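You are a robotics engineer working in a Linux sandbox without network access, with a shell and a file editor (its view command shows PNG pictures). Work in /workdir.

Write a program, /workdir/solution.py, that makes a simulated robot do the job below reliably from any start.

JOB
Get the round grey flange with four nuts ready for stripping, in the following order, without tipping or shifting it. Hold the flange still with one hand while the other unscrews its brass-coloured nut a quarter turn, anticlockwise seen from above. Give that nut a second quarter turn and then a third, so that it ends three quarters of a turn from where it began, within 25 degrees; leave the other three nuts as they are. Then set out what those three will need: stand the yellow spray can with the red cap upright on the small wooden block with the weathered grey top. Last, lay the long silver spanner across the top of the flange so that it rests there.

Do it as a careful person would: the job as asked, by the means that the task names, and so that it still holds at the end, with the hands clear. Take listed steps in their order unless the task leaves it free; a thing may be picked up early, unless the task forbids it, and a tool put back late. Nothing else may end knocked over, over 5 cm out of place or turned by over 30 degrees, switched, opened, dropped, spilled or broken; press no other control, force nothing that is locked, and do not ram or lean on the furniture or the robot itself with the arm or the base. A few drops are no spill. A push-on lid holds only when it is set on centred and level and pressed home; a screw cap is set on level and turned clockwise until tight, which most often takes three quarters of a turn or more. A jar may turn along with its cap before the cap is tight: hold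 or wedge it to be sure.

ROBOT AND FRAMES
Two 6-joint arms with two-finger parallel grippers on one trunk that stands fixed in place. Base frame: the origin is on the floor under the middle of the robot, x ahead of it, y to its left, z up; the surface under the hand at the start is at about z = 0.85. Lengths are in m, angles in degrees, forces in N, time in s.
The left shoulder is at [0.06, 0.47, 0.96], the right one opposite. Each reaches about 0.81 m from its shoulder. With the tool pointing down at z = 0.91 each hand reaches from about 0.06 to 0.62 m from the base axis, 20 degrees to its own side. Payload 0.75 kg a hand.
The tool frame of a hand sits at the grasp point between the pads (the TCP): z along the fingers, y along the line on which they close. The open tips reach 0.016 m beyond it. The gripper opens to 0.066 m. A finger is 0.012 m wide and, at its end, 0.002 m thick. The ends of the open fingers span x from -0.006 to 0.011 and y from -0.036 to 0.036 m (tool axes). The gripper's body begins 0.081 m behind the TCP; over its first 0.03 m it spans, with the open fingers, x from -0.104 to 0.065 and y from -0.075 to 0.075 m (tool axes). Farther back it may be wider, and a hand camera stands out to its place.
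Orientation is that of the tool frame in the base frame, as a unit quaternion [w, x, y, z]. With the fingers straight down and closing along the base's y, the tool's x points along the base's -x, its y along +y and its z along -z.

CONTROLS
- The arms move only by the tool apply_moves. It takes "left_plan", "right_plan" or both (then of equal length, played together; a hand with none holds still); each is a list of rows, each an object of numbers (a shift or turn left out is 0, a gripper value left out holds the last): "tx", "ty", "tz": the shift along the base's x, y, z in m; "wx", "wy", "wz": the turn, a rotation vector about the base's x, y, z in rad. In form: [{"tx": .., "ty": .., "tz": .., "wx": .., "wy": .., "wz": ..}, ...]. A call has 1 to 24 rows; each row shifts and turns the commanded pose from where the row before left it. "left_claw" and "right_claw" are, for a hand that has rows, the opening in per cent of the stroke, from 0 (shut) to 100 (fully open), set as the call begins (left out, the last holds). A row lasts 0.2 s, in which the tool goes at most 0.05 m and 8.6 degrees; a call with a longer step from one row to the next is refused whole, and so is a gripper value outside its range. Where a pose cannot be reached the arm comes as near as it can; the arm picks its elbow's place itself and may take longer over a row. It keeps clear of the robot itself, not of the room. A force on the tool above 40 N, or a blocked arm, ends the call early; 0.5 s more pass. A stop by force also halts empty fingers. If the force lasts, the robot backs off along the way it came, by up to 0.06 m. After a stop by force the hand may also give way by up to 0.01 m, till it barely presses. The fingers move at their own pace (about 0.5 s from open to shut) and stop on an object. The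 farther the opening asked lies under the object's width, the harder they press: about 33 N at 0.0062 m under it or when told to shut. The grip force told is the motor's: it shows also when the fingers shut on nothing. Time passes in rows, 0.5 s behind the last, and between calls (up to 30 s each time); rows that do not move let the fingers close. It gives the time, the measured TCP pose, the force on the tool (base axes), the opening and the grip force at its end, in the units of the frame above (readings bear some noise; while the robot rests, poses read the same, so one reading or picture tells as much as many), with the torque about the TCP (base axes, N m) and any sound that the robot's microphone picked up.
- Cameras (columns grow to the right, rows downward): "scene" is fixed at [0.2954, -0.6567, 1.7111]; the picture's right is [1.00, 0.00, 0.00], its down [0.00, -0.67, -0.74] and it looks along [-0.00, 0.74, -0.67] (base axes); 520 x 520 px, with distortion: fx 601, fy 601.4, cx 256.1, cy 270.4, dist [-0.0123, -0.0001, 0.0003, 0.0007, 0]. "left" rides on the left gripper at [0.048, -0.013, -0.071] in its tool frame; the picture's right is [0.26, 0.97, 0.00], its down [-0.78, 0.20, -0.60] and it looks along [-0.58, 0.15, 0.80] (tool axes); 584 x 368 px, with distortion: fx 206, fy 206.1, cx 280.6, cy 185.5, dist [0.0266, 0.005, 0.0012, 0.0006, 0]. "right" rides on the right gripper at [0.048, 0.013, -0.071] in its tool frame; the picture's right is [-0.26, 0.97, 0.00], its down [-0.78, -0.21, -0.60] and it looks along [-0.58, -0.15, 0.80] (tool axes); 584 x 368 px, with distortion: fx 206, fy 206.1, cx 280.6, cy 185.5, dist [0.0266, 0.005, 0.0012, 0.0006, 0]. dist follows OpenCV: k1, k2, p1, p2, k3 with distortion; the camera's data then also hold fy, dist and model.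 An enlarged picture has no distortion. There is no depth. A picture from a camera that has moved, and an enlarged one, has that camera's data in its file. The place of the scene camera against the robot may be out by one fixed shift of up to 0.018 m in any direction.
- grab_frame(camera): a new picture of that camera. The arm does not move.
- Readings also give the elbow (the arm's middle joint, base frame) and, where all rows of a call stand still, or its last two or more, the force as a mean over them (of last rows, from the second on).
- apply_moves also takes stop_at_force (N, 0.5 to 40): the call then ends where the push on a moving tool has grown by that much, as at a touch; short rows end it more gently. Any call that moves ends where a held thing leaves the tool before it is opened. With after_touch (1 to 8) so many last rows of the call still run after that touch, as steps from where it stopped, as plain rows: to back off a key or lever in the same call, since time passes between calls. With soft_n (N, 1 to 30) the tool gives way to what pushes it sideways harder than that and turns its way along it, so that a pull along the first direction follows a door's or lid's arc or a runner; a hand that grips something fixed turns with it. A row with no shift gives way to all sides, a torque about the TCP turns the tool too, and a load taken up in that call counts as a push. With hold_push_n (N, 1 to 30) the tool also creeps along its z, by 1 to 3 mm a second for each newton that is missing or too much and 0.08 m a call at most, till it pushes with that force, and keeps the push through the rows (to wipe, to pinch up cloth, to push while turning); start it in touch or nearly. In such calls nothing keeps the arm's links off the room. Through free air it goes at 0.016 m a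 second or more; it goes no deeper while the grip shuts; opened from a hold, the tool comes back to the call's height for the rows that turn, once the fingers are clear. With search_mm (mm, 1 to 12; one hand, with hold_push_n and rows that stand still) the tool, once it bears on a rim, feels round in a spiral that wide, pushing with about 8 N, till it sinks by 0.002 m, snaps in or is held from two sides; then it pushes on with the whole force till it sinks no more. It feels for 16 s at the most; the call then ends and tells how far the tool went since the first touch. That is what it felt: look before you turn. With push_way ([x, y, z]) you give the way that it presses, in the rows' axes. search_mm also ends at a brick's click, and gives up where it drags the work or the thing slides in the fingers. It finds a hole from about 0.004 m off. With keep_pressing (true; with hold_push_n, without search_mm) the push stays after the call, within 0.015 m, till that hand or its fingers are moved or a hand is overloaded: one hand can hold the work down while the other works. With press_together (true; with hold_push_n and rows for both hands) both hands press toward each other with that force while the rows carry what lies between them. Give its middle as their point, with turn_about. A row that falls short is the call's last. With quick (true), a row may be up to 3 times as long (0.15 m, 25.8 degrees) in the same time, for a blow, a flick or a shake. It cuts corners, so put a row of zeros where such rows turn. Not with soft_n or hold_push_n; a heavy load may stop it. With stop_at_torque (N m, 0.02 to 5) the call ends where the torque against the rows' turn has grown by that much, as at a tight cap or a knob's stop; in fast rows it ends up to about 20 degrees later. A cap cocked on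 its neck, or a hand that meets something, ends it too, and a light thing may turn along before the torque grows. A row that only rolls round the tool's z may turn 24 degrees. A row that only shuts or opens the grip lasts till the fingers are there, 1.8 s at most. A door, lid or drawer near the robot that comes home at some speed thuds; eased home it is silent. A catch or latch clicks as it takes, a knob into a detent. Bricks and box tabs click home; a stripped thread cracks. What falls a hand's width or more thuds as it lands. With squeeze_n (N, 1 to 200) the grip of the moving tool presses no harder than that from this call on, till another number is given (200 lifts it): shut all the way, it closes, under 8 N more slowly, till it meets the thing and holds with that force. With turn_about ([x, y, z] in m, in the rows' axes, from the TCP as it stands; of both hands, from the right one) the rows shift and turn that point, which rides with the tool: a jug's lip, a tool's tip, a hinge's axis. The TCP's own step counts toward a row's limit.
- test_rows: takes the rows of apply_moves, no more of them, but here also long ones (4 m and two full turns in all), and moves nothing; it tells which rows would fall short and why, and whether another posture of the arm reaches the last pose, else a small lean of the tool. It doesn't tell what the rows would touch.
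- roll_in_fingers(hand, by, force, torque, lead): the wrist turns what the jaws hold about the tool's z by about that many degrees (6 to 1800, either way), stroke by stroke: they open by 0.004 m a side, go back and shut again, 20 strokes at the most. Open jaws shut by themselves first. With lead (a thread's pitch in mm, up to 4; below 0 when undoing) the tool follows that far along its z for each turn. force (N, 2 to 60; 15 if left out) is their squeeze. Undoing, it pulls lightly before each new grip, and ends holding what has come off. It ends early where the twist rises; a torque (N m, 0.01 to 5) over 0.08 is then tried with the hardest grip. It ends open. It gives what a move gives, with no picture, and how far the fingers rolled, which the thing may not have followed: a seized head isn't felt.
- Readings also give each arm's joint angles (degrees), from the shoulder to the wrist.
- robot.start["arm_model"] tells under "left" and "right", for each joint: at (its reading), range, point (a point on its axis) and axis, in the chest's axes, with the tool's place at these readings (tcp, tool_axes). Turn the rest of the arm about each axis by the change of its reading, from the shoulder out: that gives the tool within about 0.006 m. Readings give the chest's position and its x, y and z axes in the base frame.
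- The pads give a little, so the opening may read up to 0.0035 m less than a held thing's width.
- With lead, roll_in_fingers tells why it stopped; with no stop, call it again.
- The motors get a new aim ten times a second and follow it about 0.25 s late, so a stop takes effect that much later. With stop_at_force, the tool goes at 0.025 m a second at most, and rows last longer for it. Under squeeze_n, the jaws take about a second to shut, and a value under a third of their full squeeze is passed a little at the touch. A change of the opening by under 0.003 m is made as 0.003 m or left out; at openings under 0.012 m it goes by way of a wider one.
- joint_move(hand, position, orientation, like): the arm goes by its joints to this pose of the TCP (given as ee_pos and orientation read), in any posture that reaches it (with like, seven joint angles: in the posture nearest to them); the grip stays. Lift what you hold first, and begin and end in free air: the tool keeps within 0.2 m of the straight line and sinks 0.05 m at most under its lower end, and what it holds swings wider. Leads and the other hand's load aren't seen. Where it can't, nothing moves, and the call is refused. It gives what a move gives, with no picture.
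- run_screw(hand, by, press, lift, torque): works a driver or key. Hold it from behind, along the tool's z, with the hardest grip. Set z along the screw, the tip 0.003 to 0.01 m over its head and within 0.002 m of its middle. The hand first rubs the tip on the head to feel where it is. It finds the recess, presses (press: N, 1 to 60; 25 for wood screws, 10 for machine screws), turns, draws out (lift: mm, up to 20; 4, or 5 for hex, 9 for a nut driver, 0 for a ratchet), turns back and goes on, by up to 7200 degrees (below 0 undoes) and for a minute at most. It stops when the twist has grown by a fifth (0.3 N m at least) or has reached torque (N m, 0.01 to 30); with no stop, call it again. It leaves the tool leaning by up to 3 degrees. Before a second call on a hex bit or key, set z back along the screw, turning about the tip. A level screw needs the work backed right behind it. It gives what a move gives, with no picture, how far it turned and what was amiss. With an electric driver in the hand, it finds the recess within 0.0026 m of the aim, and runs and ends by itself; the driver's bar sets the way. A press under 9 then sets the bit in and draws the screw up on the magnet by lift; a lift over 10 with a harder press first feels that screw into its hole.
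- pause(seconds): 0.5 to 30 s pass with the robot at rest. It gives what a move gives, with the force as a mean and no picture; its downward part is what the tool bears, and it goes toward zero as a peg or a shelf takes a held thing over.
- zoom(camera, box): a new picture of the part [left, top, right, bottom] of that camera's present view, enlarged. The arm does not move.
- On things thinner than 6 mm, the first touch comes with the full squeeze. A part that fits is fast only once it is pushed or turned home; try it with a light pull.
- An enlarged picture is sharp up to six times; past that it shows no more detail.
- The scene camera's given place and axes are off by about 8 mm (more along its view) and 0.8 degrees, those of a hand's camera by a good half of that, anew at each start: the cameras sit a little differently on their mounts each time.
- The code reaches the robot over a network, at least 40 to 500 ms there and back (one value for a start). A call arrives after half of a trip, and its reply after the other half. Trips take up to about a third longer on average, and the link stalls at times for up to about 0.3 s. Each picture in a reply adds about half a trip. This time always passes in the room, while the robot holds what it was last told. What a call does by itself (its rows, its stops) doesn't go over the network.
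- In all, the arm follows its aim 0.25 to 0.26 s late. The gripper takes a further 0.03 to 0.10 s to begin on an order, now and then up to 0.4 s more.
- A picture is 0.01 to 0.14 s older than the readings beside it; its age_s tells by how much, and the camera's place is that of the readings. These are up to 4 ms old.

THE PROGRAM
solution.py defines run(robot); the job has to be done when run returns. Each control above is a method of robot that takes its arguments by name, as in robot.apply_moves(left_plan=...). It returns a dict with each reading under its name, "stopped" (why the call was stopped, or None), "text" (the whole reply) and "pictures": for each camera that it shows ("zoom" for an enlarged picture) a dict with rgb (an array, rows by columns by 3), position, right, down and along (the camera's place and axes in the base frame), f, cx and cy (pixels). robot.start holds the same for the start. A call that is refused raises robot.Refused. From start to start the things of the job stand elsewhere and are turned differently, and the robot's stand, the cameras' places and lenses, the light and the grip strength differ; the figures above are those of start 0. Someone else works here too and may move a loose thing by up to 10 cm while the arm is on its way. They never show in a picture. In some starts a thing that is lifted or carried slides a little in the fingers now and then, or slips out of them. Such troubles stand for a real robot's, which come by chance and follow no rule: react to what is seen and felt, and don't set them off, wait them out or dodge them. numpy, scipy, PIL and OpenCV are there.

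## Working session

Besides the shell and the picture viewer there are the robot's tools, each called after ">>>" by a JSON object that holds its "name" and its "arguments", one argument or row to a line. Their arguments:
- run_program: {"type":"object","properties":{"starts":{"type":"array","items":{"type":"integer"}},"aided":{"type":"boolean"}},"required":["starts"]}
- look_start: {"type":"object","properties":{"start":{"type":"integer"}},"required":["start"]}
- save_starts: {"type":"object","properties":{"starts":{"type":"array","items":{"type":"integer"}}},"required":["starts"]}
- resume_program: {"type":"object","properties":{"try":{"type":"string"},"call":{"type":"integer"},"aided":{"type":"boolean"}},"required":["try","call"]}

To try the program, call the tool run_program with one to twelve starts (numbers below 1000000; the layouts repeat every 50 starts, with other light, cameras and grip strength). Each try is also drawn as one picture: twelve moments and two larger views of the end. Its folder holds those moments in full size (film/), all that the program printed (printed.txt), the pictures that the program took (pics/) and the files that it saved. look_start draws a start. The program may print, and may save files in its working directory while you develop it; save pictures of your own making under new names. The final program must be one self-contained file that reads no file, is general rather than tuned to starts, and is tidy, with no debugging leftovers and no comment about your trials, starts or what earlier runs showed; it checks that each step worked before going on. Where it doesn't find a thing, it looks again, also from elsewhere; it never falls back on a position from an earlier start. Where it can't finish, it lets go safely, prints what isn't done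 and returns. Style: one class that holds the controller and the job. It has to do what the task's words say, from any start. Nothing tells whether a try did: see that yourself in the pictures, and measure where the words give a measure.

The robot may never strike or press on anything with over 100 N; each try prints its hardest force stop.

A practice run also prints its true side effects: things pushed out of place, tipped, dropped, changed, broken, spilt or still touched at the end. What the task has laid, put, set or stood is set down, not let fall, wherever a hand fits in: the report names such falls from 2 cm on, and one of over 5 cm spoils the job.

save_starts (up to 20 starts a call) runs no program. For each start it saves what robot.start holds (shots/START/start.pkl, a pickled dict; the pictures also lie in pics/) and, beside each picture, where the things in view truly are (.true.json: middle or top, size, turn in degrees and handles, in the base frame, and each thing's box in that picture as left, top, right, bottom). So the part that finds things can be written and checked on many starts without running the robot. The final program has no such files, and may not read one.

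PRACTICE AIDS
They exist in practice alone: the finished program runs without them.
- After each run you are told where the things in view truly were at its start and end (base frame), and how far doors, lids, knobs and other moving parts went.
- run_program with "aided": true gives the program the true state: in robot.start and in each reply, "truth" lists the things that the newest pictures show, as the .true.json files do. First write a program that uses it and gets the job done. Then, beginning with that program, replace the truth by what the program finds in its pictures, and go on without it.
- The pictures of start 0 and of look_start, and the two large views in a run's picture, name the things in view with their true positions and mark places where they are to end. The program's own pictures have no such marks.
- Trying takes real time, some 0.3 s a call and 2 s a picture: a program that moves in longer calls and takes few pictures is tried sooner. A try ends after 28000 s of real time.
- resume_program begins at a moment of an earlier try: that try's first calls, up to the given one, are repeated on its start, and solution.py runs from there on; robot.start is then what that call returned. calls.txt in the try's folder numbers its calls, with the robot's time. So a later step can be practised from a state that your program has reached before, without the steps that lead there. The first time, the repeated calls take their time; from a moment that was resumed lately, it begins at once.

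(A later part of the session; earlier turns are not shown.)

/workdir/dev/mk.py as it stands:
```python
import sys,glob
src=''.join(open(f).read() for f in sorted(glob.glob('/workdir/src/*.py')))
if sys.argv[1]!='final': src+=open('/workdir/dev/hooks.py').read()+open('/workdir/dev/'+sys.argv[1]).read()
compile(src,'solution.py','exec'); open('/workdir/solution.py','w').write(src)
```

>>> {"name": "run_program", "arguments": {
  "starts": [585,593],
  "aided": true
}}

```text
start 585: the program ran to its end; ended at 416 s after 248 calls; force stops 11, the hardest at 40 N; side effects: none; picture: runs/046_start585/film.png
truly, at the start (base frame, m): bolted pipe flange middle [0.628, 0.14, 0.867], turned -68.0 degrees; brass flange nut middle [0.649, 0.19, 0.896], turned to 1080.0 degrees (shut 0.0, open 1440.0); rust remover middle [0.442, -0.293, 0.967], turned 150.0 degrees; weathered block middle [0.321, -0.091, 0.87], turned 83.0 degrees; bench spanner middle [0.328, 0.401, 0.853], turned 125.0 degrees; zinc flange nut middle [0.578, 0.161, 0.891], turned to -0.0 degrees (shut 0.0, open 1440.0); inner nail middle [0.59, -0.1, 0.93], slid to 0.0 (shut 0.0, open 0.03); outer nail middle [0.59, -0.03, 0.93], slid to 0.0 (shut 0.0, open 0.03); bracket with rivet middle [0.58, 0.39, 0.885], turned 90.0 degrees; black screw middle [0.59, -0.19, 0.902], slid to 0.029 (shut 0.0, open 0.029); black flange nut middle [0.607, 0.09, 0.891], turned to -0.0 degrees (shut 0.0, open 1440.0); nut collar middle [0.607, 0.09, 0.885], slid to -0.0 (shut -0.001, open 0.009); pine trial beam middle [0.59, -0.19, 0.885], turned 90.0 degrees; second brass screw middle [0.59, -0.27, 0.931], slid to 0.0 (shut 0.0, open 0.029); rusty flange nut middle [0.678, 0.119, 0.891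], turned to -0.0 degrees (shut 0.0, open 1440.0); nut collar middle [0.678, 0.119, 0.885], slid to -0.0 (shut -0.001, open 0.009)
truly, at the end (base frame, m): bolted pipe flange middle [0.629, 0.144, 0.867], turned -66.0 degrees; brass flange nut middle [0.648, 0.195, 0.898], turned to 1345.5 degrees (shut 0.0, open 1440.0); rust remover middle [0.322, -0.094, 1.008], turned -178.0 degrees; weathered block middle [0.321, -0.091, 0.87], turned 83.0 degrees; bench spanner middle [0.627, 0.146, 0.887], turned 115.0 degrees; impact wrench socket middle [0.618, -0.622, 1.087], turned to 0.0 degrees (shut 0.0, open 360.0); impact driver chuck middle [0.656, -0.732, 1.087], turned to 0.0 degrees (shut 0.0, open 360.0); trigger middle [0.691, -0.516, 1.029], slid to -0.0 (shut 0.0, open 0.008); trigger middle [0.691, -0.624, 1.029], slid to -0.0 (shut 0.0, open 0.008); bracket with rivet middle [0.58, 0.39, 0.885], turned 90.0 degrees; first brass screw middle [0.59, -0.35, 0.931], slid to 0.0 (shut 0.0, open 0.029); cordless drill chuck middle [0.636, -0.838, 1.087], turned to 0.0 degrees (shut 0.0, open 360.0); impact wrench middle [0.716, -0.625, 1.019], turned 178.0 degrees; trigger middle [0.691, -0.734, 1.029], slid to -0.0 (shut 0.0, open 0.008); cordless riveter middle [0.7, -0.515, 1.012], turned -179.0 degrees
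truly, parts that move: brass flange nut turns from 0 (shut) to 1440 (open) degrees: 1080 at the start, 1079.2 to 1345.5 on the way, 1345.5 at the end; zinc flange nut turns from 0 (shut) to 1440 (open) degrees: -0 at the start, -0 to -0 on the way, -0 at the end; inner nail slides from 0 (shut) to 30 (open) mm: 0 at the start, 0 to 0 on the way, 0 at the end; outer nail slides from 0 (shut) to 30 (open) mm: 0 at the start, 0 to 0 on the way, 0 at the end; black screw slides from 0 (shut) to 29 (open) mm: 29 at the start, 29 to 29 on the way, 29 at the end; black flange nut turns from 0 (shut) to 1440 (open) degrees: -0 at the start, -0 to -0 on the way, -0 at the end; nut collar slides from -1 (shut) to 9 (open) mm: -0 at the start, -0 to 6.5 on the way, -0 at the end; second brass screw slides from 0 (shut) to 29 (open) mm: 0 at the start, 0 to 0 on the way, 0 at the end
Done: the nut is turned by 267 degrees, the can and the spanner are set out.

start 593: the program ran to its end; ended at 374 s after 209 calls; force stops 0; side effects: none; picture: runs/046_start593/film.png
truly, at the start (base frame, m): bolted pipe flange middle [0.503, 0.19, 0.867], turned 7.0 degrees; brass flange nut middle [0.46, 0.223, 0.896], turned to 1080.0 degrees (shut 0.0, open 1440.0); rust remover middle [0.28, -0.21, 0.967], turned 9.0 degrees; weathered block middle [0.392, -0.024, 0.87], turned 130.0 degrees; bench spanner middle [0.33, 0.419, 0.853], turned 30.0 degrees; nut collar middle [0.46, 0.223, 0.89], slid to 0.0053 (shut -0.001, open 0.009); zinc flange nut middle [0.47, 0.147, 0.891], turned to -0.0 degrees (shut 0.0, open 1440.0); nut collar middle [0.47, 0.147, 0.885], slid to -0.0 (shut -0.001, open 0.009); rusty flange nut middle [0.536, 0.233, 0.891],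 turned to -0.0 degrees (shut 0.0, open 1440.0); outer nail middle [0.54, -0.03, 0.93], slid to 0.0 (shut 0.0, open 0.03); nut collar middle [0.536, 0.233, 0.885], slid to -0.0 (shut -0.001, open 0.009); inner nail middle [0.54, -0.1, 0.93], slid to 0.0 (shut 0.0, open 0.03); black flange nut middle [0.546, 0.157, 0.891], turned to -0.0 degrees (shut 0.0, open 1440.0); nut collar middle [0.546, 0.157, 0.885], slid to -0.0 (shut -0.001, open 0.009); bracket with rivet middle [0.53, 0.39, 0.885], turned 90.0 degrees; black screw middle [0.54, -0.19, 0.902], slid to 0.029 (shut 0.0, open 0.029)
truly, at the end (base frame, m): bolted pipe flange middle [0.503, 0.19, 0.867], turned 7.0 degrees; brass flange nut middle [0.46, 0.223, 0.898], turned to 1340.7 degrees (shut 0.0, open 1440.0); rust remover middle [0.396, -0.028, 1.008], turned 16.0 degrees; weathered block middle [0.392, -0.024, 0.87], turned 130.0 degrees; bench spanner middle [0.508, 0.19, 0.887], turned 8.0 degrees; impact wrench socket middle [0.568, -0.622, 1.087], turned to 0.0 degrees (shut 0.0, open 360.0); impact driver chuck middle [0.606, -0.732, 1.087], turned to 0.0 degrees (shut 0.0, open 360.0); nut collar middle [0.46, 0.223, 0.892], slid to 0.0065 (shut -0.001, open 0.009); trigger middle [0.641, -0.624, 1.029], slid to -0.0 (shut 0.0, open 0.008); bracket with rivet middle [0.53, 0.39, 0.885], turned 90.0 degrees; rusty flange nut middle [0.536, 0.233, 0.891], turned to -0.0 degrees (shut 0.0, open 1440.0); impact wrench middle [0.666, -0.625, 1.019], turned 178.0 degrees; nut collar middle [0.536, 0.233, 0.885], slid to -0.0 (shut -0.001, open 0.009); first brass screw middle [0.54, -0.35, 0.931], slid to 0.0 (shut 0.0, open 0.029); zinc flange nut middle [0.47, 0.147, 0.891], turned to -0.0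 degrees (shut 0.0, open 1440.0); cordless riveter middle [0.65, -0.515, 1.012], turned -179.0 degrees
truly, parts that move: brass flange nut turns from 0 (shut) to 1440 (open) degrees: 1080 at the start, 1079.9 to 1340.7 on the way, 1340.7 at the end; nut collar slides from -1 (shut) to 9 (open) mm: 5.3 at the start, -0 to 6.5 on the way, -0 at the end; zinc flange nut turns from 0 (shut) to 1440 (open) degrees: -0 at the start, -0 to -0 on the way, -0 at the end; rusty flange nut turns from 0 (shut) to 1440 (open) degrees: -0 at the start, -0 to -0 on the way, -0 at the end; outer nail slides from 0 (shut) to 30 (open) mm: 0 at the start, 0 to 0 on the way, 0 at the end; inner nail slides from 0 (shut) to 30 (open) mm: 0 at the start, 0 to 0 on the way, 0 at the end; black flange nut turns from 0 (shut) to 1440 (open) degrees: -0 at the start, -0 to -0 on the way, -0 at the end; black screw slides from 0 (shut) to 29 (open) mm: 29 at the start, 29 to 29 on the way, 29 at the end
Done: the nut is turned by 262 degrees, the can and the spanner are set out.
```

```bash
cd /workdir && python3 dev/mk.py final && md5sum solution.py && ls runs | tail -3
```

```text
68ac689cec9ba380b937767708525080  solution.py
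045_start640
046_start585
046_start593
```

```bash
cd /workdir && md5sum solution.py && ls runs/046_start585 | grep -v '^v' && awk '/== turn_nut/{p=1} /== stand_can/{p=0} p' runs/046_start585/log.txt | grep -vE "^\s+v[0-9]|> best_fit|> face_brass|> fit " | cut -c1-215 | sed -n 1,150p
```

```text
68ac689cec9ba380b937767708525080  solution.py
calls.pkl
calls.txt
film
film.png
log.txt
pics
printed.txt
solution.py
== turn_nut
  > fit_nut () -> (([666.8 167.9 864.9] yaw 81.2 tilt 1.1), 1)
#3 t14 R24 [308.2 -563.2 1164.3] cmd [26.2 -476.6 38.3] 23d err [3.9 -4.3 4.3] rot 1.3 F [11 -3 9] gap 66.0 0N o [1123.4] -1 
#4 t17 L15 [527.1 186.9 1017.7] cmd [205.6 -76.7 -103.4] 33d err [-5.0 1.0 -2.3] rot 1.2 F [-24 12 -9] gap 66.0 0N o [1164.1] 7 
  > fit_nut () -> (([666.9 167.6 850.0] yaw 81.2 tilt 1.2), 1)
  > fit_nut () -> (([634.1 189.9 837.5] yaw 87.4 tilt 5.9), 0.9284)
  > level (left, 66.93) -> ([626.6 143.0 850.0] yaw 66.9 tilt 0.0)
     skew [5.5 -2.0 -3.4] rise [3.3]
#9 t28 L14 [313.1 379.5 1159.1] cmd [-222.8 194.2 139.0] 16d err [8.8 -1.6 2.4] rot 0.9 F [13 -5 10] gap 66.0 0N o [1163.6] 2 
#10 t34 R24 [508.3 -144.1 1115.5] cmd [205.3 418.4 -44.5] 58d err [-3.4 0.1 -3.6] rot 1.2 F [-22 -17 -16] gap 66.0 0N o [1158.4] 6 
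#11 t39 R23 [478.7 -15.6 1020.4] cmd [-31.4 128.9 -99.1] 12d err [1.8 -0.4 4.0] rot 1.1 F [4 5 8] gap 66.0 0N o [1158.5] 3 
  > fit_nut () -> (([662.2 200.4 847.8] yaw 83.3 tilt 5.5), 0.5014)
  > level (right, 66.93) -> ([627.1 153.0 850.0] yaw 66.9 tilt 0.0)
     skew [5.4 1.2 -0.6] rise [6.4]
  > plan_hold () -> (1.366, ([-48.7 49.1 71.7] yaw 70.2 tilt 108.1), 0.062, [-12.6979 -19.3436], -9.985, [-23.7498   0.0641  -7.0999  18.1195  69.795   19.2181 -12.6979 -19.3436])
== hold_flange
#15 t71 R1 right_claw=93.9 [477.6 -15.9 1013.3] cmd [0.0 0.0 0.0] 0d err [-1.1 -0.3 -7.1] rot 1.6 F [-18 -21 -9] gap 62.0 0N o [1159.9] 1 
#16 t77 R24 [560.1 125.4 976.0] cmd [83.3 141.0 -33.0] 81d err [-0.8 0.3 -4.3] rot 0.4 F [-11 -23 7] gap 62.0 0N o [1160.1] 1 
#17 t78 R3 [562.2 128.9 965.5] cmd [2.7 2.0 -9.8] 0d err [-0.6 1.5 -0.7] rot 0.4 F [-10 -23 7] gap 62.0 0N o [1160.1] 0 
  > settle (right, 0.004, 0.008, 4) -> True
  > level (right) -> ([609.5 161.6 850.0] yaw 66.9 tilt 0.0)
     skew [5.1 0.4 -0.6] rise [-2.7]
  > level_on_flange (right) -> True
  > plan_hold () -> (1.156, ([-46.8 49.5 71.6] yaw 68.6 tilt 107.7), 0.062, [-12.7308 -19.3203], -10.15, [-26.0913   0.0627 -10.0972  17.7309  69.1281  19.1501 -12.7308 -19.3203])
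#19 t86 R4 [548.0 138.0 959.5] cmd [-16.6 9.0 -13.3] 2d err [2.4 0.1 7.3] rot 0.6 F [3 4 2] gap 62.0 0N o [1160.4] 1 
#20 t87 R3 [546.6 136.7 948.4] cmd [-2.4 -0.1 -9.4] 0d err [1.0 -1.2 -1.7] rot 0.2 F [4 7 3] gap 62.0 0N o [1160.4] 0 
  > settle (right, 0.004, 0.008, 4) -> True
  > level (right) -> ([607.9 163.8 850.0] yaw 66.9 tilt 0.0)
     skew [5.0 0.4 -0.6] rise [-1.5]
  > level_on_flange (right) -> True
#22 t88 R3 [544.5 138.9 939.9] cmd [-2.6 3.4 -11.1] 0d err [0.5 -1.2 2.6] rot 0.3 F [-0 -1 5] gap 62.0 0N o [1160.5] 1 
  > settle (right, 0.002, 0.007, 6) -> True
== press_flange
#23 t92 R14 hold_push_n=3 keep_pressing=True [543.6 141.1 925.1] cmd [0.0 0.0 0.0] 0d err [-0.9 2.2 -14.8] rot 1.6 F [-10 -16 16] gap 61.1 0N o [1160.6] 0 
#24 t95 R14 hold_push_n=3 keep_pressing=True [543.7 141.0 925.1] cmd [0.0 0.0 0.0] 0d err [0.1 -0.1 0.0] rot 1.5 F [-2 -3 10] gap 60.7 0N o [1160.6] 0 
  = hold miss [0.0 2.8 1.9] tip r [61.7 2.4] slack [7.4]
#25 t96 L1 left_claw=51.5 [309.2 381.0 1160.6] cmd [0.0 0.0 0.0] 0d err [0.1 0.0 0.0] rot 0.6 F [5 1 6] gap 34.0 0N o [925.3] 12 
#26 t102 L23 [589.1 240.3 993.3] cmd [283.1 -143.4 -164.3] 35d err [-3.2 2.7 -3.0] rot 0.4 F [-22 10 -6] gap 34.0 0N o [925.4] 12 
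  > fit_nut () -> (([650.1 192.8 852.8] yaw 81.8 tilt 1.1), 0.9293)
  > level (left, 66.93) -> ([630.1 145.6 850.0] yaw 66.9 tilt 0.0)
     skew [6.7 -1.9 -3.1] rise [1.2]
  = turned 0.0 truth 0.0 nut in tool [-21.0 -28.7 115.0]
== stroke
#29 t105 L11 [637.5 204.5 949.3] cmd [48.3 -35.9 -41.3] 10d err [0.1 0.1 -2.7] rot 0.3 F [-34 16 -8] gap 34.0 0N o [925.3] 11 
#30 t106 L3 [638.6 202.9 940.8] cmd [-0.1 -0.1 -12.7] 0d err [1.2 -1.5 4.2] rot 0.5 F [11 -4 6] gap 34.0 0N o [925.3] 11 
  > settle (left, 0.004, 0.008, 4) -> True
  > fit_nut () -> (([651.6 197.1 852.0] yaw 81.8 tilt 0.2), 0.9091)
  > level (left, 66.93) -> ([630.1 146.6 850.0] yaw 66.9 tilt 0.0)
     skew [6.5 -1.9 -3.0] rise [-0.5]
  = turned -0.2 truth 0.0 nut in tool [-0.1 3.1 41.2]
#33 t108 L3 [639.7 202.2 932.5] cmd [1.5 0.7 -11.2] 0d err [-0.4 -1.4 2.9] rot 0.7 F [7 -4 7] gap 34.0 0N o [925.2] 6 
  > settle (left, 0.003, 0.009, 4) -> True
#34 t110 L4 [645.3 199.8 908.5] cmd [7.6 -3.3 -17.0] 0d err [-2.0 0.9 -7.0] rot 0.5 F [-13 5 1] gap 34.0 0N o [925.1] 17 
#35 t111 L2 [647.3 198.7 908.5] cmd [2.0 -0.9 -0.3] 0d err [0.0 -0.2 0.3] rot 0.5 F [-35 13 -5] gap 34.0 0N o [925.1] 14 
  > settle (left, 0.002, 0.0033) -> True
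  > fit_nut () -> (([652.2 197.5 850.3] yaw 81.5 tilt 0.0), 0.8518)
  = turned -0.6 truth 0.0 nut in tool [-2.4 -0.6 7.7]
  > settle (left, 0.0025, 0.0033) -> True
#37 t112 L1 left_claw=0.0 [647.3 199.2 908.4] cmd [0.0 0.0 0.0] 0d err [0.0 0.5 -0.1] rot 0.5 F [-34 14 1] gap 20.8 33N o [925.3] 11 
#38 t114 L6 [647.8 198.9 908.2] cmd [0.0 0.0 0.0] 31d err [0.5 -0.3 -0.2] rot 0.7 F [-36 15 0] gap 21.1 33N o [925.2] 11 
#39 t115 L1 left_claw=51.5 [648.2 199.2 909.2] cmd [0.0 0.0 0.0] 0d err [0.4 0.3 1.0] rot 0.7 F [-35 15 -4] gap 34.0 0N o [925.1] 10 
  > fit_nut () -> (([652.3 197.6 850.0] yaw 52.6 tilt 0.0), 0.8598)
  = turned 30.4 truth 30.1 nut in tool [-0.9 -1.1 8.5]
== stroke
#41 t117 L4 [647.9 200.5 921.8] cmd [0.0 0.0 18.0] 1d err [-0.3 1.3 -5.4] rot 0.9 F [-29 12 -6] gap 34.0 0N o [925.0] 11 
#42 t118 L4 [641.5 203.1 919.8] cmd [-9.5 4.8 15.0] 0d err [3.1 -2.2 -17.0] rot 2.0 F [-34 14 -6] gap 34.0 0N o [926.3] -4 stopped in row 4 (left hand): the force on the tool passed its limit at 40 N (the readings a
    stopped in row 4 (left hand): the force on the tool passed its limit at 40 N (the readings are from after the stop); the commanded pose is now the measured one
#43 t119 L4 [638.4 204.4 912.9] cmd [-3.1 2.2 17.0] 2d err [0.0 -0.9 -23.9] rot 2.1 F [-23 9 -6] gap 34.0 0N o [925.9] -2 stopped in row 4 (left hand): the force on the tool passed its limit at 40 N (the readings ar
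    stopped in row 4 (left hand): the force on the tool passed its limit at 40 N (the readings are from after the stop); the commanded pose is now the measured one
#44 t121 L4 [638.0 204.3 913.4] cmd [-0.0 0.9 23.9] 2d err [-0.4 -1.0 -23.4] rot 2.2 F [2 -2 -8] gap 34.0 0N o [925.9] -2 
#45 t122 L4 [639.3 204.2 944.9] cmd [0.4 1.0 23.4] 0d err [0.9 -1.1 8.1] rot 1.6 F [-11 5 -9] gap 34.0 0N o [925.9] -2 
#46 t124 L11 [639.6 206.2 940.2] cmd [-0.8 2.5 -8.7] 60d err [1.1 -0.5 4.0] rot 48.7 F [-26 10 -8] gap 34.0 0N o [925.9] -2 stopped in row 4 (left hand): the force on the tool passed its limit at 40 N (the readings 
    stopped in row 4 (left hand): the force on the tool passed its limit at 40 N (the readings are from after the stop); the commanded pose is now the measured one
#47 t126 L9 [636.9 203.9 918.0] cmd [-1.1 0.5 -4.5] 49d err [-1.6 -2.8 -17.7] rot 11.4 F [-5 2 -2] gap 34.0 0N o [925.9] -2 stopped in row 8 (left hand): the force on the tool passed its limit at 40 N (the readings 
    stopped in row 8 (left hand): the force on the tool passed its limit at 40 N (the readings are from after the stop); the commanded pose is now the measured one
#48 t127 L3 [636.5 205.7 906.7] cmd [1.6 2.8 5.3] 11d err [-2.0 -1.0 -16.6] rot 2.4 F [-28 10 -6] gap 34.0 0N o [925.9] -1 stopped in row 3 (left hand): the force on the tool passed its limit at 40 N (the readings a
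    stopped in row 3 (left hand): the force on the tool passed its limit at 40 N (the readings are from after the stop); the commanded pose is now the measured one
#49 t128 L3 [638.6 206.3 906.9] cmd [2.0 1.0 17.4] 2d err [0.1 -0.4 -17.2] rot 1.6 F [16 -6 -2] gap 34.0 0N o [925.9] -0 
  > settle (left, 0.004, 0.008, 4) -> False
  > fit_nut () -> (([651.3 196.7 850.4] yaw 111.6 tilt 0.5), 0.7928)
  > level (left, 66.93) -> ([630.4 146.7 850.0] yaw 66.9 tilt 0.0)
     skew [6.7 -2.3 -3.4] rise [-0.5]
  = turned 29.0 truth 30.1 nut in tool [-11.6 -6.7 10.3]
#52 t130 L4 [641.8 205.6 942.8] cmd [1.8 -2.6 21.4] 1d err [1.4 1.9 14.5] rot 0.7 F [-26 11 -8] gap 34.0 0N o [925.9] -1 
#53 t132 L2 [641.1 203.4 939.9] cmd [-1.4 -1.9 -3.8] 0d err [0.7 -0.3 0.9] rot 0.5 F [18 -6 5] gap 34.0 0N o [925.9] 0 
#54 t133 L2 [641.2 203.4 933.6] cmd [-0.7 0.3 -6.4] 0d err [0.8 -0.3 0.1] rot 0.7 F [20 -8 7] gap 34.0 0N o [925.9] -1 
  > settle (left, 0.003, 0.009, 4) -> True
#55 t134 L4 [644.1 201.1 923.3] cmd [6.4 -4.4 -17.7] 0d err [-3.5 2.1 7.4] rot 0.8 F [-32 14 -4] gap 34.0 0N o [925.9] -0 
#56 t135 L3 [647.7 198.8 912.1] cmd [3.5 -2.1 -11.0] 0d err [0.1 -0.2 -0.2] rot 0.8 F [-31 12 -2] gap 34.0 0N o [925.9] -1 
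#57 t136 L2 [649.8 197.5 912.2] cmd [-0.1 0.2 -3.8] 0d err [2.2 -1.5 3.9] rot 1.1 F [1 1 4] gap 34.0 0N o [925.9] -1 
#58 t137 L2 [649.2 198.2 906.0] cmd [-2.2 1.5 -3.8] 0d err [1.6 -0.8 -2.4] rot 1.1 F [28 -12 13] gap 34.0 0N o [925.9] -0 
  > settle (left, 0.002, 0.0033) -> True
  > fit_nut () -> (([652.1 197.5 850.4] yaw 52.4 tilt 0.0), 0.8264)
  = turned 30.3 truth 30.1 nut in tool [-1.4 0.4 4.7]
  > settle (left, 0.0025, 0.0033) -> True
#60 t138 R2 [544.1 140.5 925.3] cmd [0.0 0.0 0.0] 2d err [0.7 -1.2 -0.6] rot 0.3 F [-2 -10 3] gap 61.4 0N o [906.0] 13 
== press_flange
#61 t142 R14 hold_push_n=3 keep_pressing=True [544.1 142.7 925.4] cmd [0.0 0.0 0.0] 0d err [0.0 2.2 0.1] rot 2.4 F [-6 -8 14] gap 61.4 0N o [905.8] 8 
#62 t143 L1 left_claw=0.0 [649.3 199.5 904.6] cmd [0.0 0.0 0.0] 0d err [0.0 1.0 -1.2] rot 1.1 F [27 -10 11] gap 19.8 33N o [925.1] 14 
#63 t145 L7 [649.2 199.6 905.7] cmd [0.0 0.0 0.0] 33d err [-0.1 0.1 1.1] rot 1.5 F [-28 13 0] gap 21.1 33N o [925.4] 12 
#64 t146 L1 left_claw=51.5 [648.3 197.4 907.6] cmd [0.0 0.0 0.0] 0d err [-0.9 -2.2 1.9] rot 1.4 F [-21 8 -2] gap 33.7 0N o [925.4] 11 
  > fit_nut () -> (([652.6 197.7 850.2] yaw 82.3 tilt 0.0), 0.8692)
  = turned 60.1 truth 60.2 nut in tool [-2.6 0.6 6.5]
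== stroke
#66 t147 L2 [647.9 196.9 907.6] cmd [0.3 2.9 0.5] 2d err [-0.7 -3.4 -0.5] rot 1.4 F [22 -9 10] gap 33.7 0N o [925.4] 11 
#67 t148 L2 [647.9 196.9 907.6] cmd [0.7 3.4 0.5] 0d err [-0.7 -3.4 -0.5] rot 1.1 F [24 -11 10] gap 33.3 0N o [925.4] 12 
#68 t149 L2 [647.9 197.0 907.6] cmd [0.7 3.4 0.5] 0d err [-0.7 -3.3 -0.5] rot 1.0 F [15 -10 6] gap 33.3 0N o [925.4] 11 
#69 t150 L2 [647.7 198.2 907.6] cmd [0.7 3.3 0.5] 0d err [-0.9 -2.1 -0.5] rot 0.9 F [32 -18 10] gap 33.0 0N o [925.4] 12 
  > settle (left, 0.0025, 0.0033) -> True
#70 t151 L1 left_claw=0.0 [647.7 199.1 906.4] cmd [0.0 0.0 0.0] 0d err [0.0 0.9 -1.2] rot 0.9 F [32 -17 12] gap 20.8 33N o [925.4] 12 
#71 t153 L6 [646.2 200.5 906.6] cmd [0.0 0.0 0.0] 30d err [-1.5 1.4 0.2] rot 1.0 F [-6 -1 -0] gap 21.1 33N o [925.5] 12 
#72 t154 L1 left_claw=51.5 [647.1 203.1 907.1] cmd [0.0 0.0 0.0] 0d err [0.9 2.6 0.5] rot 1.0 F [-18 5 -0] gap 33.7 0N o [925.2] 5 
  > fit_nut () -> (([651.2 200.4 850.1] yaw 51.2 tilt 0.0), 0.8569)
  = turned 89.0 truth 87.6 nut in tool [-0.1 -2.4 6.7]
== stroke
#74 t155 L4 [648.4 210.8 919.8] cmd [0.0 0.0 18.0] 1d err [1.3 7.7 -5.3] rot 1.5 F [-30 13 -6] gap 34.0 0N o [925.1] 12 
#75 t157 L4 [638.1 210.4 917.9] cmd [-12.0 -1.3 16.8] 0d err [1.7 0.9 -18.7] rot 2.6 F [38 -15 2] gap 34.0 0N o [925.2] 16 
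#76 t158 L4 [635.4 209.1 931.6] cmd [-1.7 -0.9 18.7] 0d err [-1.0 -0.4 -5.0] rot 3.3 F [-4 3 -10] gap 34.0 0N o [925.4] 10 
#77 t160 L11 [636.1 207.2 936.1] cmd [1.9 0.4 4.1] 61d err [-1.2 -2.3 0.4] rot 47.2 F [-21 8 -6] gap 34.0 0N o [926.0] -3 stopped in row 4 (left hand): the force on the tool passed its limit at 40 N (the readings ar
    stopped in row 4 (left hand): the force on the tool passed its limit at 40 N (the readings are from after the stop); the commanded pose is now the measured one
#78 t162 L9 [637.6 209.1 922.3] cmd [1.2 2.3 -0.4] 47d err [0.3 -0.4 -13.4] rot 2.3 F [25 -10 1] gap 34.0 0N o [925.9] -3 
#79 t163 L2 [637.5 209.4 922.4] cmd [-0.3 0.4 4.0] 0d err [0.2 -0.1 -3.9] rot 2.3 F [25 -11 0] gap 34.0 0N o [925.9] -1 
#80 t164 L2 [635.7 209.6 928.2] cmd [-0.2 0.1 8.0] 0d err [-1.6 0.1 -2.2] rot 2.8 F [-8 3 -8] gap 34.0 0N o [925.9] -2 
  > settle (left, 0.004, 0.008, 4) -> True
  > fit_nut () -> (([650.9 198.6 851.3] yaw 110.7 tilt 0.2), 0.9275)
  > level (left, 66.93) -> ([629.3 148.3 850.0] yaw 66.9 tilt 0.0)
     skew [6.5 -2.3 -4.1] rise [-1.2]
  = turned 87.9 truth 87.6 nut in tool [-7.6 -3.7 30.2]
#83 t166 L2 [640.8 207.6 946.8] cmd [3.5 -4.3 0.8] 1d err [1.6 2.3 17.8] rot 1.5 F [-27 11 -8] gap 34.0 0N o [925.9] -1 
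#84 t167 L2 [640.6 204.6 947.4] cmd [-1.6 -2.3 -4.4] 0d err [1.4 -0.7 5.0] rot 1.3 F [3 0 3] gap 34.0 0N o [925.9] -1 
#85 t168 L3 [638.4 204.9 929.1] cmd [-1.4 0.7 -9.1] 0d err [-0.8 -0.4 -9.2] rot 1.8 F [12 -4 0] gap 34.0 0N o [925.9] -1 
  > settle (left, 0.003, 0.009, 4) -> True
#86 t169 L4 [644.5 202.0 926.8] cmd [8.1 -4.3 -14.3] 0d err [-2.0 1.4 12.0] rot 1.4 F [-28 11 -2] gap 34.0 0N o [925.9] -2 
#87 t171 L3 [648.2 199.9 919.6] cmd [2.0 -1.4 -12.9] 0d err [1.7 -0.7 5.7] rot 1.3 F [4 -2 6] gap 34.0 0N o [925.9] -1 
#88 t172 L3 [646.9 200.7 906.6] cmd [-1.7 0.7 -8.2] 0d err [0.4 0.1 -4.8] rot 1.3 F [28 -11 12] gap 34.0 0N o [925.9] -2 
  > settle (left, 0.002, 0.0033) -> True
  > fit_nut () -> (([650.9 199.9 850.3] yaw 50.6 tilt 0.0), 0.8051)
  = turned 88.4 truth 87.6 nut in tool [-2.4 0.7 5.0]
  > settle (left, 0.0025, 0.0033) -> True
#90 t173 R2 [543.0 144.3 931.9] cmd [0.0 0.0 0.0] 3d err [-1.0 1.3 6.0] rot 0.5 F [-8 -18 9] gap 62.0 0N o [906.6] 12 
== press_flange
#91 t176 R14 hold_push_n=3 keep_pressing=True [544.0 145.4 925.1] cmd [0.0 0.0 0.0] 0d err [1.0 1.1 -6.8] rot 2.1 F [-8 -8 14] gap 61.1 0N o [906.4] 8 
#92 t180 R14 hold_push_n=3 keep_pressing=True [544.1 145.4 925.3] cmd [0.0 0.0 0.0] 0d err [0.1 0.0 0.2] rot 1.9 F [-6 -8 12] gap 61.1 0N o [906.5] 7 
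#93 t181 L1 left_claw=0.0 [647.4 202.1 905.9] cmd [0.0 0.0 0.0] 0d err [0.4 1.1 -0.6] rot 1.1 F [16 -4 10] gap 20.1 33N o [925.2] 11 
#94 t183 L7 [647.5 201.8 905.6] cmd [0.0 0.0 0.0] 33d err [0.1 -0.3 -0.3] rot 0.7 F [14 -4 8] gap 21.1 33N o [925.2] 11 
#95 t184 L1 left_claw=51.5 [648.0 199.1 908.0] cmd [0.0 0.0 0.0] 0d err [0.5 -2.7 2.4] rot 1.4 F [9 -3 5] gap 33.7 0N o [925.3] 12 
  > fit_nut () -> (([651.2 200.9 850.3] yaw 79.4 tilt 0.0), 0.9018)
  = turned 117.2 truth 117.6 nut in tool [-2.4 2.3 5.5]
== stroke
#97 t185 L2 [646.8 198.5 908.0] cmd [-0.7 4.4 0.8] 4d err [-0.5 -5.0 -0.8] rot 1.5 F [33 -14 11] gap 33.3 0N o [925.3] 12 
```

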